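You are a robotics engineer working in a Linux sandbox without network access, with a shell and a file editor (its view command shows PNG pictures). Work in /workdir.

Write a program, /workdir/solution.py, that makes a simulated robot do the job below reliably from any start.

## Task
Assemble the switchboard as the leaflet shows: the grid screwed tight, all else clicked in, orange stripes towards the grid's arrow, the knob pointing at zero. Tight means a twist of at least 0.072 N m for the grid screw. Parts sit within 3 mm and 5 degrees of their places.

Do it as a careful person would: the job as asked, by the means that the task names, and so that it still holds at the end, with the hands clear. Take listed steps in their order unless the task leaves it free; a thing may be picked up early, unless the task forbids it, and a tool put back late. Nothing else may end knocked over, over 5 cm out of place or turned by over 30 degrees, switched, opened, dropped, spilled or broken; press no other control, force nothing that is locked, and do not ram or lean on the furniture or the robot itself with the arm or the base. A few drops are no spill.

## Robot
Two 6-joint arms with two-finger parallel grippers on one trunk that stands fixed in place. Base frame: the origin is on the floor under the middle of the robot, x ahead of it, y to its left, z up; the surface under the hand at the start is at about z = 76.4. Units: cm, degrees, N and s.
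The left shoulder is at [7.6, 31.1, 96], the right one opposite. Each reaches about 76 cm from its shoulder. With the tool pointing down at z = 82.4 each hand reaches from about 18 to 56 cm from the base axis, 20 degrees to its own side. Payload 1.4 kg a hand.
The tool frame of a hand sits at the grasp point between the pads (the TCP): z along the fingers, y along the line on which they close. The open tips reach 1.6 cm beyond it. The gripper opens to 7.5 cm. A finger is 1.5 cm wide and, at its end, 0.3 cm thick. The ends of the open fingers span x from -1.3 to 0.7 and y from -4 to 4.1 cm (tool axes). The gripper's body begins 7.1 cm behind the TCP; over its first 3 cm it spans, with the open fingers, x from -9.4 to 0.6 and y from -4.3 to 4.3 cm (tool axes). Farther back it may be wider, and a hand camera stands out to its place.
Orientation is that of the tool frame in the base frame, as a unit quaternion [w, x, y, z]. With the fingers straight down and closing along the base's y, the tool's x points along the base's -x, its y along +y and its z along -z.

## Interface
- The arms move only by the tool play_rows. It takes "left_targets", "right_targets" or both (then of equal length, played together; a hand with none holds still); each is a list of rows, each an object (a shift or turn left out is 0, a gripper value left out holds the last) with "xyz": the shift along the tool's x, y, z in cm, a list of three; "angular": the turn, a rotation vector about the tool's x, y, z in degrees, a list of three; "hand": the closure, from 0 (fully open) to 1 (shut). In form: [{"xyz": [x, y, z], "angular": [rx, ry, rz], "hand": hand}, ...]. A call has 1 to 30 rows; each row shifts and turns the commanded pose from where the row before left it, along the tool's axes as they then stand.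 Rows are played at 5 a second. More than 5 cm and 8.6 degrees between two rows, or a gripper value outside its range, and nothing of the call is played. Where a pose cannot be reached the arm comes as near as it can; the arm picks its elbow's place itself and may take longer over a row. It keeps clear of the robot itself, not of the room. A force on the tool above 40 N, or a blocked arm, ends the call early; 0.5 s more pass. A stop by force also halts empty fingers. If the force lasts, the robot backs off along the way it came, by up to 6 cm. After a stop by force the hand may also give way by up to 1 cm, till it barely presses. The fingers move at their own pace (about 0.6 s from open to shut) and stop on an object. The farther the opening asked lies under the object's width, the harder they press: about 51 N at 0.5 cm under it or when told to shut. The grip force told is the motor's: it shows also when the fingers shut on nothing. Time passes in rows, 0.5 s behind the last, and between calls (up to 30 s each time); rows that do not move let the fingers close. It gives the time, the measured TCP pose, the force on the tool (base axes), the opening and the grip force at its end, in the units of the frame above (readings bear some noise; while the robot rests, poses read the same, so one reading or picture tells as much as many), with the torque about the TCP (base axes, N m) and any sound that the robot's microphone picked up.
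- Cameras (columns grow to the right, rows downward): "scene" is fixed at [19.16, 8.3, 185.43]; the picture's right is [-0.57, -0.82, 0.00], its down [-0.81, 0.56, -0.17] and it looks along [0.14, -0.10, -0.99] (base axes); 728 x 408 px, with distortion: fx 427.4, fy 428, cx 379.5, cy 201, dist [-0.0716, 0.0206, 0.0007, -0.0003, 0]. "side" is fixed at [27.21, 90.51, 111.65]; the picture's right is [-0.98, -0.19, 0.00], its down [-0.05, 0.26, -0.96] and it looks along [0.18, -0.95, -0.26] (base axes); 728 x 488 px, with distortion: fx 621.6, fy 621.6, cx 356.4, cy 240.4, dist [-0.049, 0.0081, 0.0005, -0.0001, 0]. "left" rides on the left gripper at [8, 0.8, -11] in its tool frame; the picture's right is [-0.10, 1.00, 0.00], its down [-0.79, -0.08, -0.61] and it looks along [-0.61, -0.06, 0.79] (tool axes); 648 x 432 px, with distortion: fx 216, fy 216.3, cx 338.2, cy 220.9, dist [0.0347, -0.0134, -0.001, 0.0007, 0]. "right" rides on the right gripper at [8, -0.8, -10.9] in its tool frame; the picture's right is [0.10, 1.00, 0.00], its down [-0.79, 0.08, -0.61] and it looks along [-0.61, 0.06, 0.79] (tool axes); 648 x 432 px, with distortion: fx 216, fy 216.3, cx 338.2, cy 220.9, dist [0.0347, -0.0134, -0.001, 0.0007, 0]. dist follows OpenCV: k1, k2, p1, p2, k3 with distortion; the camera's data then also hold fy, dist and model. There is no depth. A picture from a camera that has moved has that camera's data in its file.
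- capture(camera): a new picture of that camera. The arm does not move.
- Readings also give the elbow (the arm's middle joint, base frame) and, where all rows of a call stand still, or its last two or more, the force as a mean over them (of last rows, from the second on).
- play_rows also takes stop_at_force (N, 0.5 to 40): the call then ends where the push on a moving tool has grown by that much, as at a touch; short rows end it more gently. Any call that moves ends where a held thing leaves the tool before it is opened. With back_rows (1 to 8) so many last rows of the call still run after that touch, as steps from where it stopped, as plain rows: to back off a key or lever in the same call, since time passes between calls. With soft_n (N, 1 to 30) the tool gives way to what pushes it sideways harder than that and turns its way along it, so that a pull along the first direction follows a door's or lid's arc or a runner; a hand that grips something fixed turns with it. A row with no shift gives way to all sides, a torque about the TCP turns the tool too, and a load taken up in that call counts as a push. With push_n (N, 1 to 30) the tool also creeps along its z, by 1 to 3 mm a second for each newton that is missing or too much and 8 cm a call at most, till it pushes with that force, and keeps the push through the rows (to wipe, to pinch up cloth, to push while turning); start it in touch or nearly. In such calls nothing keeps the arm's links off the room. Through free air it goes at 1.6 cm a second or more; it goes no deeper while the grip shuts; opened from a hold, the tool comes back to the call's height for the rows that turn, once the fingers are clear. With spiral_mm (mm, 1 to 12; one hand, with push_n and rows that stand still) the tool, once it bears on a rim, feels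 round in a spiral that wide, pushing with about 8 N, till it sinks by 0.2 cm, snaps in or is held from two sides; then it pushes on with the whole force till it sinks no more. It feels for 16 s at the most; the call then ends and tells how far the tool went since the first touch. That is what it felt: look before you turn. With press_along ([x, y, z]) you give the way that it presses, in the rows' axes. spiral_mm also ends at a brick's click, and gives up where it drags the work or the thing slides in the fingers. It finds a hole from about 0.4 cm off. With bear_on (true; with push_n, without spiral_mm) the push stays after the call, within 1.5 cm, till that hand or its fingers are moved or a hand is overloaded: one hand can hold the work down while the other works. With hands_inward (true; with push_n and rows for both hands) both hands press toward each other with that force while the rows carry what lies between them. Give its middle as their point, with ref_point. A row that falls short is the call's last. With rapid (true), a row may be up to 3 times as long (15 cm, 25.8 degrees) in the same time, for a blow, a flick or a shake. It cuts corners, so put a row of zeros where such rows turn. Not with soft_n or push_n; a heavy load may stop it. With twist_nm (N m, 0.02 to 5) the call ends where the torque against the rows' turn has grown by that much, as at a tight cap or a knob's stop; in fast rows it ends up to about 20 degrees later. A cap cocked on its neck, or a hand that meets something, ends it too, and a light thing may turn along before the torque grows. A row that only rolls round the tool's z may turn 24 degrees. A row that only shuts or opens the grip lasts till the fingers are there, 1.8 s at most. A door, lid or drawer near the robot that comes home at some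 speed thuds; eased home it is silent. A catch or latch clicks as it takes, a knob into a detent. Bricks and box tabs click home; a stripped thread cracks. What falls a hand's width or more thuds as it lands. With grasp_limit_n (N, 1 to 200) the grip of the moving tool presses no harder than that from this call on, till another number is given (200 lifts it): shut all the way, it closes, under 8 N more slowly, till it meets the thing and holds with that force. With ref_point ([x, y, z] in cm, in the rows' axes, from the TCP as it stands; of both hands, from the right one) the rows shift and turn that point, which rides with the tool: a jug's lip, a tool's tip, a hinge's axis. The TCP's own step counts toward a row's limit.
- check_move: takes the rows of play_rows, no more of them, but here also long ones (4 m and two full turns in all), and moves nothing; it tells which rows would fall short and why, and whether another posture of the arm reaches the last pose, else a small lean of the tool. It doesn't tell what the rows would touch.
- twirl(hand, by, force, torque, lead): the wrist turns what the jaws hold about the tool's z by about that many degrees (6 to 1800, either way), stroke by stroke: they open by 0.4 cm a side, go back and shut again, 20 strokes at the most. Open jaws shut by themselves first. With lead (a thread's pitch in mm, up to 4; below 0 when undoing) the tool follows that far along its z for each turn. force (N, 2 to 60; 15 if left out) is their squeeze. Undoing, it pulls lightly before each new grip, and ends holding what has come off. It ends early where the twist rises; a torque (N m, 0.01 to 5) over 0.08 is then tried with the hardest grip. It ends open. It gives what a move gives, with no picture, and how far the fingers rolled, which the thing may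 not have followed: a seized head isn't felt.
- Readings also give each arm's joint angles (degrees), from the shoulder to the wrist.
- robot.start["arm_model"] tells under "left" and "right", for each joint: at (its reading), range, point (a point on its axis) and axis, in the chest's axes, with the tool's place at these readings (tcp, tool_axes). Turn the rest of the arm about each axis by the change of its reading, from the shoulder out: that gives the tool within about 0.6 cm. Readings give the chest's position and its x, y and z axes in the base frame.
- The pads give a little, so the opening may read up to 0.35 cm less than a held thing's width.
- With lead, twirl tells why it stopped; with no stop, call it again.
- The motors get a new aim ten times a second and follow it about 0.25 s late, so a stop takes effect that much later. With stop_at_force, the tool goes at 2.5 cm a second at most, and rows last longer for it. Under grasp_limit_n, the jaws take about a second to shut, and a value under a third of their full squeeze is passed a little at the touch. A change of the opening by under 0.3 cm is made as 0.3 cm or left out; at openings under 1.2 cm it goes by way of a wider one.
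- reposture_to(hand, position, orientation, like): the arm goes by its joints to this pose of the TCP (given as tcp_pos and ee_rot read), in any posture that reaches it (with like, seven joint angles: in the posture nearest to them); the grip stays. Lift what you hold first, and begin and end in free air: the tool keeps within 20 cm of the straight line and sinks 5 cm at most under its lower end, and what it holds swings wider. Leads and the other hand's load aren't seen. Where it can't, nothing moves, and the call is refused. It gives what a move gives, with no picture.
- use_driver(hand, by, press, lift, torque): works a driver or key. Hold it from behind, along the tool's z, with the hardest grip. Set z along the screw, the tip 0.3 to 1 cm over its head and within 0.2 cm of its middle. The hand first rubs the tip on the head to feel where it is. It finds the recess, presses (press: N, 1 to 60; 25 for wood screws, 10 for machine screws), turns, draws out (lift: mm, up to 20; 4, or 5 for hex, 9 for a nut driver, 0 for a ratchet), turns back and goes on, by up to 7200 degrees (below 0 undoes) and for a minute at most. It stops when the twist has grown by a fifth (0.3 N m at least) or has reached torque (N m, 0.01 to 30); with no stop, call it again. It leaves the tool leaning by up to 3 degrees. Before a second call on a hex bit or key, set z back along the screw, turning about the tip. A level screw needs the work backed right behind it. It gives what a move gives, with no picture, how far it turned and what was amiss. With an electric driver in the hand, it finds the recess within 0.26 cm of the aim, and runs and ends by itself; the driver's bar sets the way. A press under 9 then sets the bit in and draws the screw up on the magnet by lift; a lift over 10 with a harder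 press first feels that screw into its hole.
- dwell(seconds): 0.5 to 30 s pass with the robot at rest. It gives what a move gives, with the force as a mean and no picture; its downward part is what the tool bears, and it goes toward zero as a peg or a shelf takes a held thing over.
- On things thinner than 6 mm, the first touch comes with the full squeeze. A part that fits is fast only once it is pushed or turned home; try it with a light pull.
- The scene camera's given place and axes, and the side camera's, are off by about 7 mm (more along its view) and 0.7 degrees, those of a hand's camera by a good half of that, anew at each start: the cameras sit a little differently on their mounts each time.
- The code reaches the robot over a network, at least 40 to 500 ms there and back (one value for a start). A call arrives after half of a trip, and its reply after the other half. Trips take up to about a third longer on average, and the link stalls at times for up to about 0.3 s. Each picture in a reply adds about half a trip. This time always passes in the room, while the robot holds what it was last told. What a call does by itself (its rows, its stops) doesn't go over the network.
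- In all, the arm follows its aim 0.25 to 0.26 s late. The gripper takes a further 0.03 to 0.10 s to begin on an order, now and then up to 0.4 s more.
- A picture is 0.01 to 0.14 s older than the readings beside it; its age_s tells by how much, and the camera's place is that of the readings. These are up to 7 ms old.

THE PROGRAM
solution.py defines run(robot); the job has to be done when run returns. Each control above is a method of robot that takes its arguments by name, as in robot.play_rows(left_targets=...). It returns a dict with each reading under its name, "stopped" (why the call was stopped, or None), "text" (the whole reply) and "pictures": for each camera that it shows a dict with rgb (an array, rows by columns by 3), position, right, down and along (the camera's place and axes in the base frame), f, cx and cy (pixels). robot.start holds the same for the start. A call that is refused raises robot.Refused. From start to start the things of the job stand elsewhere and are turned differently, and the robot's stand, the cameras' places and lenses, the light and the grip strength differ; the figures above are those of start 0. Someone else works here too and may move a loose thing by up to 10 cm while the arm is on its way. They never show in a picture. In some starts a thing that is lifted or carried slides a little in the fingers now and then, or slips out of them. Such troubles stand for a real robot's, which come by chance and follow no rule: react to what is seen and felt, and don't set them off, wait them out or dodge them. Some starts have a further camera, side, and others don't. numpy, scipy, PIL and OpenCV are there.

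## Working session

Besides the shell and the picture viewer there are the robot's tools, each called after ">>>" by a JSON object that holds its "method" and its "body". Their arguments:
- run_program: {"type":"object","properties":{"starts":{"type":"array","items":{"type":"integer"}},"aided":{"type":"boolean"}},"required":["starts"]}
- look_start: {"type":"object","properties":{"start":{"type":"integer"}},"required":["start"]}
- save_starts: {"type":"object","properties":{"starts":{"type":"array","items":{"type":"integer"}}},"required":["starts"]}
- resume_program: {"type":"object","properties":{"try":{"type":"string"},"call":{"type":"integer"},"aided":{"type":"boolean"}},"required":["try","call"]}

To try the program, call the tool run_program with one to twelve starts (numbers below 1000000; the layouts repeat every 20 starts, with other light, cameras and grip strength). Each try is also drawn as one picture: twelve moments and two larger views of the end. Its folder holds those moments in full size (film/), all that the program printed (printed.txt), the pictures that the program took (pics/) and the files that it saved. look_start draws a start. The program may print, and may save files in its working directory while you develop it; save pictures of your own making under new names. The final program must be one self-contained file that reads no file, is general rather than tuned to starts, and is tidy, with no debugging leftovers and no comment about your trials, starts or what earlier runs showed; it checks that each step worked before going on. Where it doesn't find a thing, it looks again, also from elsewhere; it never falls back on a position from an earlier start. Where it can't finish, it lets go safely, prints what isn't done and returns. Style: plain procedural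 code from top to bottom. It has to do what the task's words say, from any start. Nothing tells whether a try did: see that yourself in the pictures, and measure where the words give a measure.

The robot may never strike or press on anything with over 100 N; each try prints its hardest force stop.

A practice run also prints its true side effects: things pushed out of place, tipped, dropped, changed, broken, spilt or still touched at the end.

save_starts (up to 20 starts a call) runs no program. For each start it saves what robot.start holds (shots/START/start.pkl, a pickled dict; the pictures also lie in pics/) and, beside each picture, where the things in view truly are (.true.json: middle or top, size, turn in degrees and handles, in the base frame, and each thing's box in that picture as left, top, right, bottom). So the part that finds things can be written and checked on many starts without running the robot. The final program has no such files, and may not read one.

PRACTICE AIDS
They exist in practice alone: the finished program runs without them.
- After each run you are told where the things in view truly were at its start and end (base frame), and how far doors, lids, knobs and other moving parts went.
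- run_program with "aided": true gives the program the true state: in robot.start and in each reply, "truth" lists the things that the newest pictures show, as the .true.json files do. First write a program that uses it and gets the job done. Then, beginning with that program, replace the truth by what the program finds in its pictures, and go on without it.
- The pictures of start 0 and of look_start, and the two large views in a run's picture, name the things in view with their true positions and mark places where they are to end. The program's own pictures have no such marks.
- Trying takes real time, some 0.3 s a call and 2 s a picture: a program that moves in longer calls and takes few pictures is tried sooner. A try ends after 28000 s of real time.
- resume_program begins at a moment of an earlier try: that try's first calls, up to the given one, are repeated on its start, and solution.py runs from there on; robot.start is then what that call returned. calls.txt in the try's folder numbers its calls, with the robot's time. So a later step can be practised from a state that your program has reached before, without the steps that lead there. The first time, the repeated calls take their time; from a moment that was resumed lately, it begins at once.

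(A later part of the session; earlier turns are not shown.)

```bash
cd /workdir && cat src/e_track.py src/f_moves.py
```

```text
# ---------------------------------------------------------------- keeping track of the arms' errors and the parts
# One Kalman filter holds both arms' errors and a twist for each thing. Every picture refines them together.

world = Record(robot=None, reply=None, hands=[], things=[], doubt=np.zeros((0, 0)))
TABLE = Record(shape=SHAPES["table"], pose=flat(0, 0, TABLE_Z))
SHELF = Record(shape=solid(block(-15, 17.2, -45, 45, 79.7, 87, "other")), pose=np.eye(4))


def new_slot(doubts):
    size = len(world.doubt)
    world.doubt = np.pad(world.doubt, (0, len(doubts)))
    world.doubt[size:, size:] = np.diag(np.square(doubts))
    return slice(size, len(world.doubt))


def add_thing(kind, frame, doubts):
    thing = Record(kind=kind, shape=SHAPES[kind], pose=frame, slot=new_slot(doubts), holder=None, grip=None,
                   seated=False, lost=False)
    world.things.append(thing)
    return thing


def loosen(thing, doubts):
    """Add to a thing's doubt: six standard deviations of a twist, or a square root of its covariance."""
    root = np.diag(doubts) if np.ndim(doubts) == 1 else doubts
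    world.doubt[thing.slot, thing.slot] += root @ root.T


def put(thing, frame, doubts):
    """Forget what was known of a thing's pose."""
    thing.pose, thing.lost = frame, False
    world.doubt[thing.slot], world.doubt[:, thing.slot] = 0, 0
    loosen(thing, doubts)


def lever(offset):
    """Turns a twist about a point into the same twist about the point at this offset from it."""
    result = np.eye(6)
    result[:3, 3:] = np.radians(np.cross(np.eye(3), offset).T)
    return result


def both_axes(frame):
    return np.kron(np.eye(2), frame[:3, :3])


def tool_slopes(hand):
    """How the tool's twist depends on all that the filter holds."""
    tool, slopes = tool_of(hand), np.zeros((6, len(world.doubt)))
    for index, step in enumerate(0.01 * np.eye(len(hand.error))[:REST.stop]):
        slopes[:, hand.slot.start + index] = twist_between(tool, true_pose(hand, hand.joints, hand.error + step)) / 0.01
    return slopes


def thing_slopes(thing, tools):
    """How a thing's twist about its middle depends on all that the filter holds; in a hand it is kept in tool axes."""
    slopes = np.zeros((6, len(world.doubt)))
    slopes[:, thing.slot] = np.eye(6)
    if thing.holder is None:
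        return slopes
    tool = tool_of(thing.holder)
    return both_axes(tool) @ slopes + lever(middle_of(thing) - tool[:3, 3]) @ tools[thing.holder.name]


def set_holder(thing, hand):
    """From now on the thing rides with this hand, or with none."""
    tools = {each.name: tool_slopes(each) for each in world.hands}
    change = np.eye(len(world.doubt))
    change[thing.slot] = thing_slopes(thing, tools)
    if thing.holder is not None:
        thing.holder.held = None
    thing.holder = hand
    if hand is not None:
        tool = tool_of(hand)
        change[thing.slot] = both_axes(tool).T @ (change[thing.slot] - lever(middle_of(thing) - tool[:3, 3]) @ tools[hand.name])
        hand.held, thing.grip = thing, inv(tool) @ thing.pose
    world.doubt = change @ world.doubt @ change.T


def note_joints(hand, joints):
    """The arm has moved: the changeable rest of its error fades, and what it holds goes along."""
    keep = np.exp(-norm((joints - hand.joints) * (1, 1, 1, 0.7, 0.7, 0.4)) / 25 - 0.02)
    rest = np.arange(len(world.doubt))[hand.slot][REST]
    hand.error[REST] *= keep
    world.doubt[rest] *= keep
    world.doubt[:, rest] *= keep
    world.doubt[rest, rest] += (1 - keep ** 2) * ERROR_DOUBT[REST] ** 2
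    hand.joints = joints
    if hand.held is not None:
        hand.held.pose = tool_of(hand) @ hand.held.grip


def remember():
    return ([hand.error.copy() for hand in world.hands], [(thing.pose, thing.grip) for thing in world.things],
            world.doubt.copy())


def restore(memory, change=None):
    """Go back to a remembered state, plus a change to it."""
    change = np.zeros(len(memory[2])) if change is None else change
    world.doubt = memory[2].copy()
    for hand, error in zip(world.hands, memory[0]):
        hand.error = error + change[hand.slot]
    for thing, (frame, grip) in zip(world.things, memory[1]):
        if thing.holder is None:
            thing.pose = nudged(frame, change[thing.slot], carry(frame, thing.shape.middle))
        else:
            thing.grip = nudged(grip, change[thing.slot], carry(grip, thing.shape.middle))
            thing.pose = tool_of(thing.holder) @ thing.grip


def root_of(covariance):
    values, vectors = np.linalg.eigh(covariance)
    return vectors * np.sqrt(np.maximum(values, 0))


def hand_bodies(hand):
    tool = tool_of(hand)
    return [Record(shape=PALM, pose=tool)] + [Record(shape=finger, pose=tool @ flat(0, side * hand.width / 2, 0))
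                                              for finger, side in zip(FINGERS, (1, -1))]


def scenery(but=()):
    """All that is known to lie or stand about."""
    things = [thing for thing in world.things if not thing.lost and not any(thing is other for other in but)]
    return things + [TABLE, SHELF] + [Record(shape=SURROUNDINGS, pose=board.pose) for board in world.things[:1]]


def measure_marks(view, bodies, marks, reach):
    """For edge points: what the picture shows across them, and how they move with all that the filter holds."""
    tools = {hand.name: tool_slopes(hand) for hand in world.hands if hand is view.hand or hand.held is not None}
    local, spots, across = place_marks(view, bodies, marks)
    tool = tool_of(view.hand)
    camera = lever(view.pose[:3, 3] - tool[:3, 3]) @ tools[view.hand.name]
    camera[:, view.hand.slot][:, MOUNT] = both_axes(tool)
    slopes = -mark_slopes(view, local, across, view.pose[:3, 3]) @ camera
    for index, body in enumerate(bodies):
        mine = marks.body == index
        slopes[mine] += mark_slopes(view, local[mine], across[mine], middle_of(body)) @ thing_slopes(body, tools)
    return edge_responses(view, spots, across, marks.step, reach) + (slopes,)


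def best_draw(strength, peak, slopes):
    """Of many random moves of the edge points along their slopes, the one that brings most of them onto edges."""
    reach = strength.shape[1] // 2
    left, sizes, right = np.linalg.svd(slopes, full_matrices=False)
    count = max(1, min(6, int((sizes > 0.5 * np.sqrt(len(slopes))).sum())))
    slopes, strength = left[:, :count] * sizes[:count], (np.minimum(strength, 1) * peak).astype(np.float32)
    rows = np.arange(len(slopes))[:, None] * (2 * reach + 1) + reach
    random, mean, spread = np.random.default_rng(0), np.zeros(count), np.eye(count)
    for blur in np.geomspace(max(reach / 7, 1.2), 1.0, 4):
        soft = np.max([np.roll(strength, k, 1) * np.exp(-0.5 * (k / blur) ** 2)
                       for k in range(-int(2.5 * blur), int(2.5 * blur) + 1)], axis=0)
        soft[:, [0, -1]] = 0
        draws = mean + np.vstack([np.zeros(count), random.normal(size=(200 * count, count)) @ spread.T])
        score = soft.ravel()[rows + np.clip(np.rint(slopes @ draws.T), -reach, reach).astype(int)].mean(0)
        best = draws[np.argsort(0.004 * (draws ** 2).sum(1) - score)[:25]]
        mean, spread = best[0], root_of(0.6 * np.atleast_2d(np.cov(best.T)) + 0.0004 * np.eye(count))
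    return mean @ right[:count]


def best_move(strength, peak, exact, slopes, state, scale, pixel_doubt=0.8):
    """The state, in units of its doubt, that best fits the edges near the edge points. Stray edges weigh little."""
    rows, change = np.arange(len(slopes)), np.zeros(len(state))
    for _ in range(5):
        miss = exact - (slopes @ change)[:, None]
        chosen = (peak * strength / (1 + (miss / (1.5 * scale)) ** 2)).argmax(1)
        miss, sure = miss[rows, chosen], np.minimum((peak * strength)[rows, chosen], 1)
        weight = (sure / (1 + (miss / scale) ** 2) / pixel_doubt) ** 2
        normal = slopes.T @ (slopes * weight[:, None]) + np.eye(len(state))
        change += np.linalg.solve(normal, slopes.T @ (weight * miss) - state - change)
    return state + change, normal, (np.abs(miss) < 0.9) & (sure > 0.35)


def fit_things(view, bodies):
    """Update the filter from the bodies' edges in a hand's picture.

    Returns for each body how many edge points should show, and which share of them was found."""
    memory, root = remember(), root_of(world.doubt)
    others, state, spread = hand_bodies(view.hand) + scenery(bodies), np.zeros(len(root)), None
    shown = np.zeros(len(bodies), int)
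    for stage in range(5):
        view.pose = tool_of(view.hand) @ mount_of(view.hand)
        others[:3] = hand_bodies(view.hand)
        if stage < 2 and spread is not None and spread < 4:
            continue
        if stage < 4:
            marks = edge_points(view, bodies, others, 9 if stage < 2 else 5)
        if len(marks.body) < 5:
            restore(memory)
            return shown, shown * 0.0
        if spread is None:
            spread = 2.5 * np.percentile(norm(measure_marks(view, bodies, marks, 1)[3] @ root, axis=1), 75)
        reach = int(np.clip(spread if stage == 0 else spread / 3, 5, 36)) if stage < 2 else (4, 2, 2)[stage - 2]
        strength, peak, exact, slopes = measure_marks(view, bodies, marks, reach)
        if stage < 2 and spread >= 4:
            narrow = (1, 0.4)[stage]
            state = state + narrow * best_draw(strength, peak, narrow * slopes @ root)
        elif stage >= 2:
            state, normal, found = best_move(strength, peak, exact, slopes @ root, state, (1.5, 0.8, 0.5)[stage - 2])
        restore(memory, root @ state)
    world.doubt = root @ np.linalg.solve(normal, root.T)
    view.pose = tool_of(view.hand) @ mount_of(view.hand)
    shown = np.bincount(marks.body, minlength=len(bodies))
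    return shown, np.bincount(marks.body, found, len(bodies)) / np.maximum(shown, 1)


# ---------------------------------------------------------------- where a hand's camera sits, from its view of the fingers

def finger_marks(view, width):
    """Points on the outlines of both fingers, and the picture's direction out of the finger at each."""
    parts = [(a + (b - a) * share, b - a) for a, b in zip(FINGER_OUTLINE[:-1], FINGER_OUTLINE[1:])
             for share in np.linspace(0, 1, int(2.5 * norm(b - a)) + 4)[1:-1]]
    points, ways = np.transpose(parts, (1, 0, 2))
    sides = np.repeat([1, -1], len(points))[:, None]
    mirror = np.where([False, True, False], sides, 1)
    points, ways = np.tile(points + (0, width / 2, 0), (2, 1)) * mirror, np.tile(ways, (2, 1)) * mirror
    spots = project(view, points)
    along = unit(project(view, points + 0.02 * unit(ways)) - spots)
    return carry(inv(view.pose), points), spots, np.c_[along[:, 1], -along[:, 0]] * sides


def fit_mount(nominal, views):
    """The camera's true pose in the tool's frame, its covariance, and the share of the outlines that was found."""
    root = np.eye(6)
    root[:3, :3], root[3:, 3:] = nominal[:3, :3] * (0.25, 0.25, 0.5), 0.25 * np.eye(3)
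    state = np.zeros(6)
    for stage, reach in enumerate((26, 9, 4, 2, 2)):
        found = []
        for view in views:
            view.pose = nudged(nominal, root @ state)
            local, spots, across = finger_marks(view, view.width)
            found.append(edge_responses(view, spots, across, np.ones((len(spots), 3)), reach)
                         + (-mark_slopes(view, local, across, view.pose[:3, 3]) @ root,))
        strength, peak, exact, slopes = map(np.concatenate, zip(*found))
        if stage < 2:
            narrow = (1, 0.35)[stage]
            state = state + narrow * best_draw(strength, peak, narrow * slopes)
        else:
            state, normal, found = best_move(strength, peak, exact, slopes, state, reach / 3, 0.45)
    return nudged(nominal, root @ state), root @ np.linalg.solve(normal, root.T), found.mean()


# ---------------------------------------------------------------- moving the arms

FULL_OPENING = 7.5


def note(reply):
    """Take over the readings of a reply."""
    world.reply = reply
    for hand in world.hands:
        hand.read = pose(reply[hand.name + "_tcp_pos"],
                         Rotation.from_quat(np.roll(reply[hand.name + "_ee_rot"], -1)).as_matrix())
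        hand.width, hand.squeeze = reply[hand.name + "_width"], reply[hand.name + "_grip_force"]
        hand.force = np.array(reply.get(hand.name + "_mean force", reply[hand.name + "_ft_force"]), float)
        hand.torque = np.array(reply[hand.name + "_torque"], float)
        if hand.last_read is None or np.abs(hand.read - hand.last_read).max() > 0.025:
            hand.last_read = hand.read
            note_joints(hand, arm_joints(inv(hand.shoulder) @ hand.read))
    return reply


def meet_robot(robot):
    world.robot, start = robot, robot.start
    chest = pose(start["chest position"], np.transpose(start["chest axes"]))
    for name in ("left", "right"):
        points = carry(chest, start["arm_model"][name]["point"])
        world.hands.append(Record(name=name, shoulder=flat(*points[0, :2], points[1, 2]), error=ERROR_MEAN.copy(),
                                  slot=new_slot(ERROR_DOUBT), joints=np.zeros(6), last_read=None, held=None, mounts=[], parked=True))
    note(start)
    for hand in world.hands:
        hand.mount = inv(hand.read) @ make_view(start["pictures"][hand.name]).pose


def mean_pose(frames):
    return nudged(frames[0], np.median([twist_between(frames[0], frame) for frame in frames], axis=0))


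def take_view(hand):
    """A picture from the hand's camera. Its place is steadier than the tool's reading, so the joints follow it."""
    view = make_view(world.robot.capture(camera=hand.name)["pictures"][hand.name])
    hand.mounts.append(inv(hand.read) @ view.pose)
    note_joints(hand, arm_joints(inv(hand.shoulder) @ view.pose @ inv(mean_pose(hand.mounts))))
    view.hand, view.width, view.pose = hand, hand.width, tool_of(hand) @ mount_of(hand)
    return view


def between(start, end, step=4.5, swing=8.0):
    """Poses along the straight way from one pose to another, the first left out."""
    twist = twist_between(start, end)
    count = int(max(1, np.ceil(max(norm(twist[:3]) / step, norm(twist[3:]) / swing))))
    return [nudged(start, twist * (index + 1) / count) for index in range(count)]


def rows_through(hand, joints):
    rows, last = [], hand.shoulder @ arm_pose(hand.joints)
    for frame in hand.shoulder @ arm_pose(np.array(joints)):
        for stop in between(last, frame, 4.9, 8.5):
            step = inv(last) @ stop
            rows.append(dict(xyz=step[:3, 3].tolist(), angular=turn_vector(step).tolist()))
            last = stop
    return rows


def play(hand, rows, **options):
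    """Plays rows; tells whether they all ran."""
    for first in range(0, len(rows), 30):
        if note(world.robot.play_rows(**{hand.name + "_targets": rows[first:first + 30]}, **options))["stopped"]:
            return False
    return True


def slide(hand, *tools, step=4.5, swing=8.0, **options):
    """Move the tool straight through these true poses."""
    way = [tool_of(hand)]
    for tool in tools:
        way += between(way[-1], tool, step, swing)
    return play(hand, rows_through(hand, joints_for(hand, way[1:])), **options)


def settle(hand, tool, within=0.07, tries=4):
    """The joints' friction leaves the tool a little off its aim: close the gap."""
    for _ in range(tries):
        miss = twist_between(tool_of(hand), tool)
        if norm(miss[:3]) < within and norm(miss[3:]) < 8 * within:
            break
        slide(hand, tool)


def closure(opening):
    return float(np.clip(1 - opening / FULL_OPENING, 0, 1))


def set_opening(hand, opening, **options):
    play(hand, [dict(hand=closure(opening))], **options)


def calibrate_camera(hand):
    views = []
    for opening in (3.0, 5.0, FULL_OPENING):
        set_opening(hand, opening)
        views.append(take_view(hand))
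    hand.mount, world.doubt[hand.slot, hand.slot][MOUNT, MOUNT], share = fit_mount(mean_pose(hand.mounts), views)
    return share
```

```bash
cd /workdir && cat src/g_ways.py src/h_find.py
```

```text
# ---------------------------------------------------------------- finding free ways for a hand

def lattice(*axes):
    return np.array(list(itertools.product(*axes)), float)


def along_edges(pieces, spacing):
    points = [np.linspace(a, b, 2 + int(norm(b - a) / spacing)) for part in pieces for a, b in part.edges]
    return np.unique(np.vstack(points).round(2), axis=0)


FINGER_POINTS = np.vstack([along_edges(FINGERS[0].pieces[:1], 0.7), along_edges(FINGERS[0].pieces[1:], 2.0)])
PALM_POINTS = np.vstack([lattice(np.linspace(-9.6, 1, 7), np.linspace(-5, 5, 7), [-6.2]),
                         lattice((-9.6, -4.3, 1), (-5, 0, 5), [-10]), lattice((-8, -1), (-3.5, 3.5), (-14, -19))])
CAMERA_POINTS = lattice((-1.6, 0, 1.6), (-1.6, 0, 1.6), (0.2, -3.2))


def obstacles(*but):
    return scenery(but + tuple(hand.held for hand in world.hands))


def gaps(points, bodies, most=4.0):
    """Each point's distance from the nearest body, up to a limit."""
    result = np.full(len(points), most)
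    low, high = points.min(0) - most, points.max(0) + most
    for body in bodies:
        shape, middle = body.shape, middle_of(body)
        if norm(middle - np.clip(middle, low, high)) > shape.radius:
            continue
        local = (points - body.pose[:3, 3]) @ body.pose[:3, :3]
        near = np.flatnonzero(np.maximum(shape.low - local, local - shape.high).max(1) < result)
        if len(near):
            heights = shape.planes[:, :3] @ local[near].T.astype(np.float32) + shape.planes[:, 3:]
            result[near] = np.minimum(result[near], np.maximum.reduceat(heights, shape.first).min(0))
    return result


def clearance(hand, tools, opening, bodies, load=None):
    """For each tool pose, the hand's least gap to the bodies, less a berth that grows away from the fingertips."""
    finger = FINGER_POINTS + (0, opening / 2, 0)
    points = np.vstack([finger, finger * (1, -1, 1), PALM_POINTS, carry(hand.mount, CAMERA_POINTS)])
    berth = 0.055 * norm(points[:, [0, 2]] - (0, 1.6), axis=1) - 0.03
    if load is not None:
        carried = carry(load.grip, along_edges(load.shape.pieces, 2.5)[::1 + len(load.shape.pieces) // 4])
        points, berth = np.vstack([points, carried]), np.r_[berth, np.zeros(len(carried))]
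    placed = points @ np.swapaxes(tools[:, :3, :3], 1, 2) + tools[:, None, :3, 3]
    return (gaps(placed.reshape(-1, 3), bodies).reshape(len(tools), -1) - berth).min(1)


def lifted_joints(hand, tool, height):
    """The joints with the tool about that much higher; it moves in or out where the arm cannot go straight up."""
    inward = unit((hand.shoulder[:3, 3] - tool[:3, 3]) * (1, 1, 0))
    shifts = [height * (share * UP + back * inward) for share in (1, 0.7, 0.4, 0) for back in (0, 0.3, 0.6, -0.3)]
    joints = joints_for(hand, poses(tool[:3, 3] + shifts, tool[:3, :3]))
    return joints[np.argmax(joint_room(joints) > min(1, joint_room(joints[-1]) - 0.1))]


def sweep(hand, start, end):
    """Joints along the even way from one posture to another, spaced so that each step makes one row."""
    fine = np.linspace(start, end, 80)
    tools = arm_pose(fine)
    cosine = (np.einsum("nij,nij->n", tools[1:, :3, :3], tools[:-1, :3, :3]) - 1) / 2
    rows = np.r_[0, np.cumsum(np.maximum(norm(np.diff(tools[:, :3, 3], axis=0), axis=1) / 4.4,
                                         np.degrees(np.arccos(np.clip(cosine, -1, 1))) / 8.2) + 1e-9)]
    return start + np.outer(np.interp(np.linspace(0, rows[-1], int(rows[-1]) + 2), rows, np.linspace(0, 1, 80)), end - start)


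def travel(hand, goal, opening=None):
    """Rise as far as needed, cross over and come down at the goal; tells whether the hand got there."""
    if hand.parked:
        hand.parked = False
        for other in world.hands:
            if other is not hand and not other.parked:
                park(other)
    ends, bodies = (tool_of(hand), goal), obstacles()
    width = hand.width if opening is None else max(opening, hand.width)

    def room(joints):
        return clearance(hand, true_pose(hand, np.array(joints)), width, bodies, hand.held)

    steps = [[lifted_joints(hand, end, height) for height in (0, 1.5, 3, 5, 7, 10, 14)] for end in ends]
    steps = [joints[np.argmax(room(joints) > 1.2):] for joints in steps]
    ways = []
    for extra in range(5):
        ways.append(sweep(hand, *(joints[min(extra, len(joints) - 1)] for joints in steps)))
        needed = np.minimum(np.minimum(np.arange(len(ways[-1])), np.arange(len(ways[-1]))[::-1]) * 0.5 + 1.2, 2.4)
        if (room(ways[-1]) > needed).all():
            break
    way = ways[-1]
    rise = between(ends[0], true_pose(hand, way[0]), 2.5) if norm(way[0] - hand.joints) > 0.5 else []
    fall = between(true_pose(hand, way[-1]), goal, 2.5)
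    joints = np.vstack([joints_for(hand, rise + [true_pose(hand, way[0])])[:-1], way[1:], joints_for(hand, fall)])
    rows = rows_through(hand, joints)
    if opening is not None:
        rows[min(len(rise), len(rows) - 1)]["hand"] = closure(opening)
    return play(hand, rows) and norm(tool_of(hand)[:3, 3] - goal[:3, 3]) < 1.5


def park(hand):
    """Out of the other hand's way, and out of the scene camera's."""
    side = np.sign(hand.shoulder[1, 3])
    hand.parked = False
    travel(hand, pointing((26, 37 * side, 99), 15 * side, 10))
    hand.parked = True


def viewpoint(hand, point, distance, earlier=()):
    """A tool pose from which the camera sees the point past the fingers: steeply, unlike the earlier sight lines,
    and not far from where the hand is. Returns its cost and the pose."""
    yaw, pitch, lean, ahead, scale = lattice(range(-180, 180, 20), range(-30, 60, 12), (-20, 0, 20), (0, 14, 28), (1, 1.25)).T
    axes, mount = pointing((0, 0, 0), yaw, pitch, lean)[:, :3, :3], mount_of(hand)
    rays = np.einsum("nij,nj->ni", axes, turns(1, -ahead)[:, :, 2])
    eyes = point - distance * scale[:, None] * rays
    tools = poses(eyes - axes @ mount[:3, 3], axes)
    joints = joints_for(hand, tools)
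    cost = ((np.degrees(np.arccos(np.clip(-rays[:, 2], -1, 1))) / 28) ** 2 + 3 * (scale - 1) + (ahead == 0) * 0.2
            + np.abs(joints - hand.joints).max(1) / 110 + np.where(joint_room(joints) > 4, 0, np.inf))
    for line in earlier:
        cost += 2.5 * np.maximum(1 - np.degrees(np.arccos(np.clip(rays @ line, -1, 1))) / 38, 0)
    order, bodies = np.argsort(cost)[:np.isfinite(cost).sum()], obstacles()
    for first in range(0, min(len(order), 600), 30):
        some = order[first:first + 30]
        for index in some[clearance(hand, tools[some], FULL_OPENING, bodies, hand.held) > 1.3]:
            depth, which, _, _ = cast(bodies, eyes[index], rays[index][None])
            if depth[0] > distance * scale[index] - 0.6 or norm(middle_of(bodies[which[0]]) - point) < 1.5:
                return cost[index], tools[index]
    return np.inf, None


# ---------------------------------------------------------------- telling from colours what lies where
# A tone is a paint as it looks on a top face (even index) or on a side face (odd index).

TO_TONE = np.array([[1 / 3, 1 / 3, 1 / 3], [1, -1, 0], [0, 1, -1]])
TONES = (COLOURS @ TO_TONE.T)[:, None] + [(0, 0, 0), (-0.55, 0.04, 0.055)]
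TONE_LEEWAYS = np.hypot(LEEWAYS[:, None], [(0, 0, 0), (0.03, 0.2, 0.2)])
TONES[PAINT["steel"]], TONE_LEEWAYS[PAINT["steel"]] = TONES[PAINT["steel"], 0] + (0, 0.02, 0.02), LEEWAYS[PAINT["steel"]]
TONES, TONE_LEEWAYS = TONES.reshape(-1, 3).astype(np.float32), TONE_LEEWAYS.reshape(-1, 3).astype(np.float32)


def tone_of(paint, normal):
    return 2 * paint + (normal[..., 2] < 0.55)


def spots_of(rows, columns):
    return np.stack(np.meshgrid(columns, rows), -1).reshape(-1, 2)


def balance(view):
    """Take out the camera's colour cast and exposure, by what the board and the cloth look like."""
    spots = spots_of(*(np.arange(4, size, 9) for size in view.rgb.shape[:2]))
    depth, _, paint, _ = cast(view.hand_bodies + scenery(), view.pose[:3, 3], sight_lines(view, spots))
    off = (np.log(view.rgb[spots[:, 1], spots[:, 0]] + 6) - COLOURS[paint]) @ TO_TONE.T
    offs = [np.median(off[some], axis=0) for some in (paint == PAINT["wood"], paint == PAINT["cloth"]) if some.sum() > 40]
    if offs:
        view.rgb = (np.maximum((view.rgb + 6) * np.exp(-inv(TO_TONE) @ np.mean(offs, axis=0)) - 6, 0)).astype(np.float32)


def evidence(view, bodies, window=None, stride=1):
    """For each tone and pixel: how much better the tone explains the pixel than the bodies known to be there."""
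    size = np.array(view.rgb.shape[1::-1])
    low, high = (np.zeros(2, int), size) if window is None else np.clip(np.rint(window).astype(int), 0, size)
    columns, rows = (np.arange(min(a, c - 2), max(b, min(a, c - 2) + 2), stride) for a, b, c in zip(low, high, size))
    rays = sight_lines(view, spots_of(rows, columns))
    depth, which, paint, normal = cast(view.hand_bodies + bodies, view.pose[:3, 3], rays)
    rgb = cv2.GaussianBlur(view.rgb, (0, 0), 0.5 * stride)[np.ix_(rows, columns)] + 6
    light, red, green = np.moveaxis(np.log(rgb) @ TO_TONE.T.astype(np.float32), -1, 0)
    grain = (1.2 * np.exp(-light)) ** 2
    tones, (hue, brighter, darker) = TONES.T[:, :, None, None], TONE_LEEWAYS.T[:, :, None, None]
    step = light - tones[0]
    likeness = np.exp(-0.5 * ((step / np.where(step > 0, brighter, darker)) ** 2
                              + ((red - tones[1]) ** 2 + 0.6 * (green - tones[2]) ** 2) / (hue ** 2 + grain)))
    known, expected = tone_of(paint, normal).reshape(light.shape), np.zeros_like(light)
    near = np.ones((1 + 2 * (2 // stride),) * 2, np.uint8)
    for tone in np.unique(known):
        alike = likeness[tone]
        if tone == 2 * PAINT["cloth"]:
            alike = np.maximum(alike, 0.6 * likeness[2 * PAINT["leaf"]])
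        expected = np.maximum(expected, alike * cv2.dilate(np.uint8(known == tone), near))
    border = cv2.morphologyEx(np.uint8(known // 2), cv2.MORPH_GRADIENT, np.ones((3, 3), np.uint8)) > 0
    gains = np.log((likeness + 0.08) / (np.maximum(expected, 0.15 * border) + 0.08))
    blind = np.isin(paint, (PAINT["other"], PAINT["paper"])) | (which < len(view.hand_bodies))
    gains[:, cv2.dilate(np.uint8(blind.reshape(light.shape)), np.ones((3, 3), np.uint8)) > 0] = 0
    return Record(view=view, low=np.array([columns[0], rows[0]]), stride=stride, gains=gains,
                  depth=depth.reshape(light.shape).astype(np.float32), rays=rays.reshape(light.shape + (3,)))


def window_round(view, point, radius):
    corners = project(view, point + radius * lattice((-1, 1), (-1, 1), (-0.7, 0.7)))
    return np.array([corners.min(0) - 3, corners.max(0) + 3])


def spread_directions(count):
    height, angle = np.linspace(-1, 1, 2 * count + 1)[1::2], np.arange(count) * np.pi * (3 - np.sqrt(5))
    return np.c_[np.sqrt(1 - height ** 2)[:, None] * np.c_[np.cos(angle), np.sin(angle)], height]


DIRECTIONS = spread_directions(120)


def skin_of(shape, count=700):
    """Points spread over a solid's surface, with their normals, areas and paints, and from where each one shows."""
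    if hasattr(shape, "skin"):
        return shape.skin
    hulls, found = [ConvexHull(part.corners) for part in shape.pieces], []
    cell = sum(hull.area for hull in hulls) / count
    for part, hull in zip(shape.pieces, hulls):
        triangles = hull.points[hull.simplices]
        areas = np.cumsum(norm(np.cross(triangles[:, 1] - triangles[:, 0], triangles[:, 2] - triangles[:, 0]), axis=1)) / 2
        index = np.arange(max(30, int(areas[-1] / cell)))
        at = np.searchsorted(areas, (index + 0.5) / len(index) * areas[-1])
        shares = (index[:, None] * (0.754878, 0.569840) + 0.5) % 1
        shares = np.where(shares.sum(1, keepdims=True) > 1, 1 - shares, shares)
        points = triangles[at, 0] + np.einsum("nk,nkj->nj", shares, triangles[at, 1:] - triangles[at, :1])
        found.append(np.c_[points, hull.equations[at, :3], np.full((len(at), 2), (areas[-1] / len(at), part.paint))])
    found, body = np.vstack(found), [Record(shape=shape, pose=np.eye(4))]
    outside = found[:, :3] + 0.015 * found[:, 3:6]
    shows = np.array([cast(body, 100 * way, outside - 100 * way)[0] > 1 for way in DIRECTIONS])
    keep = np.random.default_rng(0).permutation(np.flatnonzero(shows.any(0)))
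    found = found[keep].astype(np.float32)
    shape.skin = Record(point=found[:, :3], normal=found[:, 3:6], area=found[:, 6], paint=found[:, 7].astype(int),
                        shows=shows[:, keep] | (DIRECTIONS @ found[:, 3:6].T < 0.1))
    return shape.skin


def support(shape, frames, evidences, share=1.0):
    """For each pose of the solid: the evidence summed over the pixels that it would cover, and how many they are."""
    skin = skin_of(shape)
    some = slice(int(len(skin.point) * share))
    total, covered = np.zeros(len(frames)), np.zeros(len(frames))
    tone = 2 * skin.paint[some] + (frames[:, 2, :3].astype(np.float32) @ skin.normal[some].T < 0.55)
    for each in evidences:
        to_camera = (inv(each.view.pose) @ frames).astype(np.float32)
        local = np.swapaxes(to_camera[:, :3, :3] @ skin.point[some].T + to_camera[:, :3, 3:], 1, 2)
        eye = -np.einsum("nij,ni->nj", to_camera[:, :3, :3], to_camera[:, :3, 3])
        facing = np.maximum(eye @ skin.normal[some].T - (skin.normal * skin.point).sum(1)[some], 0)
        depth = np.maximum(local[..., 2], 2)
        column, row = np.moveaxis(np.rint((pixels(each.view, local) - each.low) / each.stride).astype(int), -1, 0)
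        height, width = each.depth.shape
        inside = (column >= 0) & (column < width) & (row >= 0) & (row < height) & (depth > 2)
        at = np.where(inside, row * width + column, 0)
        shows = skin.shows[((eye - shape.middle) @ DIRECTIONS.T).argmax(1), some]
        area = (inside & shows & (depth < each.depth.ravel()[at] + 0.4)) * facing * skin.area[some] / depth ** 3
        area *= each.view.focal.prod() / share
        total += (area * each.gains.ravel()[tone * (height * width) + at]).sum(1)
        covered += area.sum(1)
    return total, covered


# How each kind can lie: the turns from upright about its own x and y.
SIDES, ENDS, OVER = [(90, 0, 0), (-90, 0, 0)], [(0, 90, 0), (0, -90, 0)], [(180, 0, 0)]
RESTS = {kind: [turn(vector) for vector in [(0, 0, 0)] + others] for kinds, others in (
    (("box", "grid", "plate", "driver"), []),
    (("rocker", "indicator", "fuse", "socket", "regulator"), SIDES + OVER + ENDS),
    (("knob",), SIDES[:1] + OVER), (("screw",), [(35, 0, 0), (78, 0, 0), (110, 0, 0)] + OVER)) for kind in kinds}


def relief(bodies, centre, radius, cell=0.15):
    """A function that tells how high the bodies reach at places round the centre."""
    steps, eye = np.arange(-radius, radius, cell), np.r_[centre[:2], 5000.0]
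    depth = cast(bodies, eye, lattice(steps, steps, [TABLE_Z - eye[2]]))[0]
    heights = (eye[2] + (TABLE_Z - eye[2]) * depth).reshape(len(steps), -1)

    def height_at(places):
        index = np.clip(np.rint((places[..., :2] - centre[:2] + radius) / cell).astype(int), 0, len(steps) - 1)
        return heights[index[..., 0], index[..., 1]]

    return height_at


def laid_down(shape, middles, axes, height_at):
    """Poses of the solid with its middle over these places, let down till it touches."""
    feet = np.vstack([shape.corners[::1 + len(shape.corners) // 40], skin_of(shape).point[:40]]) - shape.middle
    feet = feet @ np.swapaxes(axes, 1, 2)
    heights = (height_at(middles[:, None, :2] + feet[..., :2]) - feet[..., 2]).max(1)
    return poses(np.c_[middles[:, :2], heights] - axes @ shape.middle, axes)


def rough_poses(kind, seed, evidences, height_at, count=3):
    """The best few of many resting poses round the seed, each with another rest or yaw."""
    shape, rests = SHAPES[kind], np.array(RESTS[kind])
    reach = min(0.45 * shape.radius, 2.5)
    rest, yaw, x, y = lattice(range(len(rests)), range(0, 360, 15), *[np.linspace(-reach, reach, 4)] * 2).T
    frames = laid_down(shape, seed[:2] + np.c_[x, y], turns(2, yaw) @ rests[rest.astype(int)], height_at)
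    total = support(shape, frames, evidences, 0.2)[0]
    best = []
    for _ in range(count):
        at = total.argmax()
        best.append(frames[at])
        total[(rest == rest[at]) & (np.abs(wrap(yaw - yaw[at])) < 50)] = -np.inf
    return best


def polish(kind, frame, evidences, height_at, doubts, rounds=6, count=120, share=0.5):
    """Move a resting pose till it has the most support. Returns it, its support and the pixels covered."""
    shape, random = SHAPES[kind], np.random.default_rng(0)
    mean, spread, middle = np.zeros(6), np.diag(doubts), carry(frame, shape.middle)
    for _ in range(rounds):
        twists = mean + np.vstack([np.zeros(6), random.normal(size=(count, 6)) @ spread.T])
        axes = Rotation.from_rotvec(np.radians(twists[:, 3:])).as_matrix() @ frame[:3, :3]
        frames = laid_down(shape, middle + twists[:, :3], axes, height_at)
        frames[:, 2, 3] += twists[:, 2] - (0.55 * (axes[:, 2, 2] > 0.96) if kind == "screw" else 0)
        total, covered = support(shape, frames, evidences, share)
        tilt = np.abs(axes[:, 2] @ np.array(RESTS[kind])[:, 2].T).max(1)
        order = np.argsort(covered.mean() * (twists[:, 2] ** 2 + 1.5 * (1 - tilt)) - total)
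        best = twists[order[:count // 8]]
        mean, spread = best.mean(0), root_of(0.8 * np.cov(best.T) + 0.25 * spread @ spread.T)
    return (frames[order[0]],) + tuple(value[0] for value in support(shape, frames[order[:1]], evidences))


def best_pose(kind, seed, evidences, height_at):
    shape = SHAPES[kind]
    tilt = 0.3 if shape.radius > 6 else 14 if kind == "screw" else 6
    doubts = np.array([min(0.15 * shape.radius, 0.9)] * 2 + [0.1, tilt, tilt, 7])
    found = [polish(kind, frame, evidences, height_at, doubts, 4, 64, 0.35) for frame in rough_poses(kind, seed, evidences, height_at)]
    return polish(kind, max(found, key=lambda each: each[1])[0], evidences, height_at, 0.5 * doubts)


def seeds_of(kinds, evidences, count):
    """The places where the most of these kinds' paints shows unexplained."""
    shapes, cell, corner = [SHAPES[kind] for kind in kinds], 0.4, np.array([5.0, -75.0])
    paints = np.unique(np.concatenate([shape.paints for shape in shapes]))
    radius, heap, seen = np.mean([shape.radius for shape in shapes]), np.zeros((220, 375)), np.zeros((220, 375))
    for each in evidences:
        gain = each.gains[np.r_[2 * paints, 2 * paints + 1]].max(0)
        depth = np.minimum(each.depth, 200) + min(0.45 * radius, 1.6) / np.minimum(each.rays[..., 2], -0.2)
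        cells = ((each.view.pose[:2, 3] + each.rays[..., :2] * depth[..., None] - corner) / cell).astype(int)
        good = (gain != 0) & (depth < 50) & ((cells >= 0) & (cells < heap.shape)).all(-1)
        np.add.at(heap, tuple(cells[good].T), np.maximum(gain[good] - 0.7, 0))
        np.add.at(seen, tuple(cells[good].T), 1)
    heap, seen = (cv2.GaussianBlur(each, (0, 0), 0.42 * radius / cell) for each in (heap, seen))
    heap, seeds = heap / (seen + 0.25), []
    while len(seeds) < count and heap.max() > 0.1:
        row, column = np.unravel_index(heap.argmax(), heap.shape)
        seeds.append(np.r_[corner + cell * (np.array([row, column]) + 0.5), BOARD_Z + 1])
        cv2.circle(heap, (int(column), int(row)), int(1.15 * radius / cell), 0, -1)
    return seeds


def search(kinds, evidences, bodies, seeds):
    """Which of the kinds, each as often as it is listed, lies where. The best supported take their places first."""
    offers, taken, kinds = [], [], list(kinds)
    for seed in seeds:
        height_at = relief(bodies, seed, 2 + 1.6 * max(SHAPES[kind].radius for kind in kinds), 0.2)
        near = [each for each in evidences if in_picture(each.view, carry(inv(each.view.pose), seed), -20)]
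        near = sorted(near, key=lambda each: norm(each.view.pose[:3, 3] - seed))[:3]
        for kind in sorted(set(kinds)) if near else []:
            frame, total, covered = best_pose(kind, seed, near, height_at)
            offers.append(Record(kind=kind, shape=SHAPES[kind], pose=frame, total=total, covered=covered))
    for offer in sorted(offers, key=lambda each: -each.total):
        apart = all(gaps(carry(offer.pose, skin_of(offer.shape).point[:200]), [other]).min() > -0.25
                    and norm(middle_of(offer) - middle_of(other)) > 0.5 * offer.shape.radius for other in taken)
        if offer.kind in kinds and apart and offer.total > 0.6 * offer.covered + 12:
            kinds.remove(offer.kind)
            taken.append(offer)
    return taken, offers
```

```bash
cd /workdir && cat dev/env.py dev/xp.py dev/ds.py dev/fake.py dev/t10.py dev/ov.py dev/sheet.py lg solution.py
```

```text
import os
os.environ.setdefault('OPENBLAS_NUM_THREADS','1')
import glob as _g
for _f in sorted(_g.glob('/workdir/src/*.py')): exec(compile(open(_f).read(),_f,'exec'))
import pickle, json, time, sys, glob
def quat(q): return Rotation.from_quat([q[1],q[2],q[3],q[0]]).as_matrix()
def draw(view,bodies,others=(),s=2,fit=True,gamma=0.75):
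    im=(255*(np.clip(view.rgb[...,::-1],0,255)/255)**gamma).astype('u1'); im=cv2.resize(im,None,fx=s,fy=s,interpolation=cv2.INTER_CUBIC)
    m=edge_points(view,list(bodies),list(others),2.5)
    if len(m.body):
        l,sp,ac=place_marks(view,list(bodies),m)
        st,pk,ex=edge_responses(view,sp,ac,m.step,2)
        ok=((np.abs(ex)<0.9)&pk&(st>0.35)).any(1)
        for p,o in zip(sp,ok):
            cv2.circle(im,tuple(int(v) for v in ((p+0.5)*s-0.5)*16),int(10 if s<4 else 16),(0,255,0) if o else (255,0,255),-1,cv2.LINE_AA,4)
    return im
def tile(ims,cols,out='/workdir/v/t.png'):
    H=max(i.shape[0] for i in ims);W=max(i.shape[1] for i in ims)
    ims=[np.pad(i,((0,H-i.shape[0]),(0,W-i.shape[1]),(0,0))) for i in ims]
    while len(ims)%cols: ims.append(np.zeros_like(ims[0]))
    cv2.imwrite(out,np.vstack([np.hstack(ims[i:i+cols]) for i in range(0,len(ims),cols)]))
def label(im,t):
    im=np.ascontiguousarray(im); cv2.putText(im,t,(4,16),0,0.5,(0,0,0),3,cv2.LINE_AA); cv2.putText(im,t,(4,16),0,0.5,(0,255,255),1,cv2.LINE_AA); return im
NAMES={'surface box':'box','module grid':'grid','grid screw':'screw','rocker switch module':'rocker','red indicator module':'indicator','black fuse module':'fuse','three-pin module':'socket','fan regulator module':'regulator','regulator knob':'knob','face plate':'plate','switchboard kit board':'board'}
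def truth_bodies(truth):
    out=[]
    for t in truth:
        k=NAMES.get(t['name'])
        if not k: continue
        sh=SHAPES[k]; c=np.array(t['centre'],float)
        if k=='board': out.append(Record(kind=k,shape=sh,pose=flat(c[0],c[1],BOARD_Z,t['yaw']+90),tilt=0)); continue
        R=turn((0,0,t['yaw']+90))
        if t['tilt']>5: R=R@turn((t['tilt'],0,0))
        out.append(Record(kind=k,shape=sh,pose=pose(c-R@sh.middle,R),tilt=t['tilt']))
    return out
def start_truth(s):
    th={}
    for f in glob.glob(f'/workdir/shots/{s%20}/pics/*.true.json')+glob.glob(f'/workdir/shots/{s%20+20}/pics/*.true.json'):
        for t in json.load(open(f))['things']: 
            if not any(o['name']==t['name'] and norm(np.subtract(o.get('centre',0),t.get('centre',0)))<.6 for o in th.values()): th[len(th)]=t
    T=list(th.values()); names=[t['name'] for t in T]
    if 'switchboard kit board' not in names:
        b=T[names.index('surface box')]; a=np.radians(b['yaw']+90); T.append(dict(name='switchboard kit board',centre=[b['centre'][0]+5.5*np.cos(a),b['centre'][1]+5.5*np.sin(a),77.2],yaw=b['yaw'],tilt=0))
    return T
# experiment helpers (aided)
from env import *
import env
np.set_printoptions(suppress=True,linewidth=190,precision=2)
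X=Record(n=0,truth=[])
class Spy:
    def __init__(s,r): s.r=r; s.start=r.start; s.Refused=r.Refused; s.calls=0
    def __getattr__(s,k):
        f=getattr(s.r,k)
        def g(**kw):
            o=f(**kw); s.calls+=1
            if 'truth' in o: X.truth=o['truth']
            X.last=o
            if o.get('stopped'): print('    stopped:',o['stopped'])
            extra=[l for l in o['text'].split('\n') if l and not l.startswith(('time:','left_','right_','chest','left joints','right joints'))]
            if extra and k!='capture': print('    said:',' | '.join(extra)[:600])
            return o
        return g
def begin(robot,state=None):
    sys.stdout=open('log.txt','w',buffering=1)
    spy=Spy(robot)
    if state:
        w=pickle.load(open(state,'rb')); world.__dict__.update(w); world.robot=spy; note(robot.start if 'left_tcp_pos' in robot.start else spy.dwell(seconds=0.5)); spy.calls=w['calls']
        for t in world.things: t.shape=SHAPES[t.kind]
    else:
        meet_robot(spy); X.truth=robot.start.get('truth',[])
    return world.hands
def save(name):
    pickle.dump({k:v for k,v in world.__dict__.items() if k not in('robot','reply')}|dict(calls=world.robot.calls),open(name+'.state','wb')); print('== state',name,'call',world.robot.calls)
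def from_truth(s):
    for b in truth_bodies(start_truth(s)):
        if b.tilt<5: add_thing(b.kind,b.pose,np.array([.05,.05,.02,.05,.05,.4])*(0.3 if b.kind=='board' else 1))
def the(kind): return [t for t in world.things if t.kind==kind]
def tr(kind):
    return [(t['centre'],t['yaw'],t['tilt']) for t in X.truth if NAMES.get(t['name'])==kind]
def snap(cam,name):
    p=world.robot.capture(camera=cam)['pictures'][cam]; X.n+=1
    pickle.dump(dict(pic=p,cam=cam,truth=X.truth),open(f'{X.n:02d}{name}.pkl','wb'))
def see(hand,name='',show=None):
    v=take_view(hand); t0=tool_of(hand); B=[t for t in world.things if not t.lost and t.kind!='screw']
    n,sh=fit_things(v,B); X.n+=1
    print(f'  see {X.n:02d}{name}',hand.name,' '.join(f'{b.kind}:{a}/{s:.2f}' for b,a,s in zip(B,n,sh) if a>25),'corr',twist_between(t0,tool_of(hand)))
    if show: print('     truth',show.kind,tr(show.kind),'est',middle_of(show),round(yaw_of(show.pose)-90,1),round(angle_between(show.pose[:3,2],UP),1))
    pickle.dump(dict(pic=X.last['pictures'][hand.name],cam=hand.name,truth=X.truth,pose=v.pose,things=[(t.kind,t.pose) for t in world.things],tool=tool_of(hand),width=hand.width),open(f'{X.n:02d}{name}.pkl','wb'))
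    return v
def fly(hand,goal,z=None):
    a=tool_of(hand); z=max(a[2,3],goal[2,3],90) if z is None else z
    def up(T):
        for zz in np.arange(z,T[2,3],-1.):
            U=shifted(T,(0,0,zz-T[2,3]))
            if joint_room(joints_for(hand,U))>1: return U
        return T
    A,B=up(a),up(goal); qa,qb=joints_for(hand,A),joints_for(hand,B)
    k=int(np.abs(qa-qb).max()/20)+1; mid=[true_pose(hand,qa+(qb-qa)*i/k) for i in range(1,k)]
    if joint_room(joints_for(hand,goal))<0: print('  !! unreachable',joints_for(hand,goal))
    slide(hand,A,*mid,B,goal); st(hand,goal,'fly')
def st(hand,goal=None,name=''):
    print(f"  {name} t={world.reply['time']:.0f} {hand.name} at",tool_of(hand)[:3,3],*(['miss',twist_between(goal,tool_of(hand))] if goal is not None else []),'F',hand.force,'T',hand.torque,'w',hand.width,'g',hand.squeeze)
def shake(things,about,s,a):
    d=np.zeros((len(world.doubt),3))
    for t in things: d[t.slot]=(lever(middle_of(t)-about)*[s,s,0,0,0,a])[:,[0,1,5]]
    world.doubt+=d@d.T
from env import *
np.set_printoptions(suppress=True,linewidth=190,precision=2)
RUNS=sorted(glob.glob('/workdir/runs/01[56]_start*'),key=lambda d:int(d.split('start')[1]))
def load(f):
    p=pickle.load(open(f,'rb')); v=make_view(p['pic']); v.name=os.path.basename(f)[:-4]; v.raw=p
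    if 'pose' in p:
        v.pose=p['pose']; t=p['tool']; v.things=[Record(kind=k,shape=SHAPES[k],pose=q) for k,q in p['things']]
        v.grip=[Record(shape=PALM,pose=t)]+[Record(shape=FINGERS[i],pose=t@flat(0,s*p['width']/2,0)) for i,s in((0,1),(1,-1))]
    return v
def setworld(v,skip=(),driver=True):
    world.things[:]=[Record(kind=t.kind,shape=t.shape,pose=t.pose,lost=False,holder=None) for t in sorted(v.things,key=lambda t:t.kind!='board') if t.kind not in skip]
def prep(f,skip=()):
    v=load(f); v.hand_bodies=v.grip; setworld(v); balance(v); setworld(v,skip); return v
def judge(o,T):
    c=middle_of(o); tt=[t for t in T if NAMES.get(t['name'],'driver' if 'driver' in t['name'] else 0)==o.kind]
    if not tt: return '?'
    t=min(tt,key=lambda t:norm(c-t['centre'])); tilt=angle_between(o.pose[:3,2],UP); per=180 if o.kind in('fuse','indicator','box','plate') else 360
    dy=wrap(yaw_of(o.pose)-90-t['yaw'],per) if not(o.kind=='screw' ) else 0
    bad=norm(c-t['centre'])>.6 or abs(tilt-t['tilt'])>20 or abs(dy)>12
    return f"{'!!' if bad else ''}{o.kind[:3]} {norm(c-t['centre']):.1f}/{tilt-t['tilt']:.0f}/{dy:.0f} g{o.total/max(o.covered,1):.1f}"
# a kinematic stand-in for the robot, for checking planning code without the simulator
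from xp import *
class Fake:
    class Refused(Exception): pass
    def __init__(s,n):
        s.start=pickle.load(open(f'/workdir/shots/{n}/start.pkl','rb')); s.start['truth']=start_truth(n); s.r=dict(s.start); s.r['text']=''; s.r['stopped']=None; s.rows=0
    def play_rows(s,**kw):
        r=dict(s.r)
        for h in('left','right'):
            T=pose(r[h+'_tcp_pos'],quat(r[h+'_ee_rot']))
            for row in kw.get(h+'_targets',[]):
                assert norm(row.get('xyz',0))<=5 and norm(row.get('angular',0))<=8.6
                T=T@pose(row.get('xyz',(0,0,0)),turn(row.get('angular',(0,0,0)))); r['time']=round(r['time']+.2,1)
                if 'hand' in row: r[h+'_width']=7.5*(1-row['hand'])
            r[h+'_tcp_pos']=T[:3,3]; r[h+'_ee_rot']=np.roll(Rotation.from_matrix(T[:3,:3]).as_quat(),1)
        r['time']+=.5; s.r=r; return r
def fresh(n):
    world.hands.clear(); world.things.clear(); world.doubt=np.zeros((0,0)); meet_robot(Fake(n)); return world.hands
from ds import *
SM=['rocker']*4+['indicator','fuse','socket','regulator','knob']
for d in RUNS:
    T=pickle.load(open(d+'/truth.pk','rb')); ALL=set(SM)|{'screw','box','grid','plate','driver'}
    V=[prep(f,ALL) for f in sorted(glob.glob(d+'/*survey.pkl'))]; t0=time.time()
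    E=[evidence(v,scenery(),stride=3) for v in V]; out=[]
    for k in('box','grid','plate','driver'):
        got,_=search([k],E,scenery(),seeds_of([k],E,2)); out+=[judge(o,T) for o in got] or ['!!no '+k]
        if k=='driver': drv=got
    t1=time.time(); setworld(V[-1],ALL-{'box','grid','plate','driver'})
    E=[evidence(v,scenery(),stride=2) for v in V]; seeds=seeds_of(SM,E,12); got,offers=search(SM,E,scenery(),seeds)
    print(d.split('start')[1],f'{t1-t0:.1f}s',*out,f'| {time.time()-t1:.1f}s',len(seeds),len(got),*[judge(o,T) for o in got])
# overlay saved estimates on saved pictures: ov.py [-s scale] [-c cols] [--crop ..] files
from env import *
import argparse
a=argparse.ArgumentParser(); a.add_argument('files',nargs='+'); a.add_argument('-c',type=int,default=3); a.add_argument('-s',type=int,default=1); a.add_argument('--crop',type=int,nargs=4); a.add_argument('-n',action='store_true'); a.add_argument('-g',type=float,default=.75); a=a.parse_args()
ims=[]
for f in a.files:
    d=pickle.load(open(f,'rb')); v=make_view(d['pic']); B=[];O=[]
    if 'pose' in d and not a.n:
        v.pose=d['pose']; B=[Record(shape=SHAPES[k],pose=p) for k,p in d['things']]; t=d['tool']
        O=[Record(shape=PALM,pose=t)]+[Record(shape=FINGERS[i],pose=t@flat(0,s*d['width']/2,0)) for i,s in((0,1),(1,-1))]+[TABLE]
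        im=draw(v,B,O,a.s,gamma=a.g)
    else: im=cv2.resize((255*(v.rgb[...,::-1]/255)**a.g).astype('u1'),None,fx=a.s,fy=a.s,interpolation=cv2.INTER_CUBIC)
    if a.crop: im=im[a.crop[1]*a.s:a.crop[3]*a.s,a.crop[0]*a.s:a.crop[2]*a.s]
    if d['cam'] in('left','right'): im=im[::-1,::-1]
    ims.append(label(im,os.path.basename(f)[:-4]))
tile(ims,a.c)
import sys,pickle,cv2,numpy as np,glob
def load(f):
    if f.endswith('.pkl'): return cv2.cvtColor(pickle.load(open(f,'rb'))['pic']['rgb'],cv2.COLOR_RGB2BGR)
    return cv2.imread(f)
def sheet(files,out,cols=3,crop=None,scale=1.0,rot=False):
    ims=[]
    for f in files:
        im=load(f)
        if crop: im=im[crop[1]:crop[3],crop[0]:crop[2]]
        if rot: im=im[::-1,::-1]
        im=cv2.resize(im,None,fx=scale,fy=scale,interpolation=cv2.INTER_CUBIC if scale>1 else cv2.INTER_AREA)
        im=np.ascontiguousarray(im)
        cv2.putText(im,f.split('/')[-1][:-4],(4,16),0,0.55,(0,255,0),1,cv2.LINE_AA); ims.append(im)
    H=max(i.shape[0] for i in ims);W=max(i.shape[1] for i in ims)
    ims=[np.pad(i,((0,H-i.shape[0]),(0,W-i.shape[1]),(0,0))) for i in ims]
    while len(ims)%cols: ims.append(np.zeros_like(ims[0]))
    cv2.imwrite(out,np.vstack([np.hstack(ims[i:i+cols]) for i in range(0,len(ims),cols)]))
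if __name__=='__main__':
    import argparse
    a=argparse.ArgumentParser(); a.add_argument('files',nargs='+'); a.add_argument('-o',default='/workdir/v/t.png'); a.add_argument('-c',type=int,default=3); a.add_argument('-s',type=float,default=1); a.add_argument('--crop',type=int,nargs=4); a.add_argument('-r',action='store_true')
    a=a.parse_args(); sheet(a.files,a.o,a.c,a.crop,a.s,a.r)
#!/bin/bash
# show a run's log compactly
f=$(ls -d /workdir/runs/$1*/log.txt | head -1)
sed -E -e 's/, \(\[62.7, -11.0, 77.2\], -62.0, 180\)//' -e 's/ (rocker|regulator|knob|plate|socket|board):[0-9]+\/[0-9.]+//g' -e '/said: stopped in row/d' $f | cut -c1-${2:-260}
import sys; sys.path.insert(0,'/workdir/dev')
from xp import *
def run(robot):
    L,R=begin(robot); s=int(os.getcwd().split('start')[-1]); T=start_truth(s%20); from_truth(s%20)
    board=the('board')[0]; add_thing('driver',board.pose@flat(7.5,0,0),[.3,.3,.05,.5,.5,2])
    pickle.dump(T,open('truth.pk','wb'))
    up=lambda: [t for t in world.things if t.kind not in('screw','driver')]
    def shot(h,name):
        v=take_view(h); m=remember(); B=up(); n,sh=fit_things(v,B); X.n+=1
        print(name,h.name,'t',world.reply['time'],' '.join(f'{b.kind}:{a}/{s:.2f}' for b,a,s in zip(B,n,sh) if a>25))
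        pickle.dump(dict(pic=X.last['pictures'][h.name],cam=h.name,truth=X.truth,pose=v.pose,things=[(t.kind,t.pose) for t in world.things],tool=tool_of(h),width=h.width,joints=h.joints),open(f'{X.n:02d}{name}.pkl','wb'))
        return v
    for h in(L,R): park(h)
    snap('scene','scene')
    for h in(L,R): print('mount',calibrate_camera(h))
    save('cal')
    for h,pts in((L,[(-2,27),(0,8)]),(R,[(-8,-27),(-14,-10),(6,-20)])):
        for p in pts:
            c,t=viewpoint(h,carry(board.pose,(*p,0)),29)
            if t is None: print('no view',p); continue
            print(round(c,2),travel(h,t)); shot(h,'survey')
    for t in T:
        k=NAMES.get(t['name'])
        if k in('screw','fuse','indicator','socket','regulator','knob'):
            p=np.array(t['centre'],float); lines=[]
            for i in range(2):
                c,tool=viewpoint(R,p,17,lines)
                if tool is None: print('no view',k,p); continue
                print(round(c,2),travel(R,tool)); v=shot(R,k); lines.append(unit(p-v.pose[:3,3]))
```

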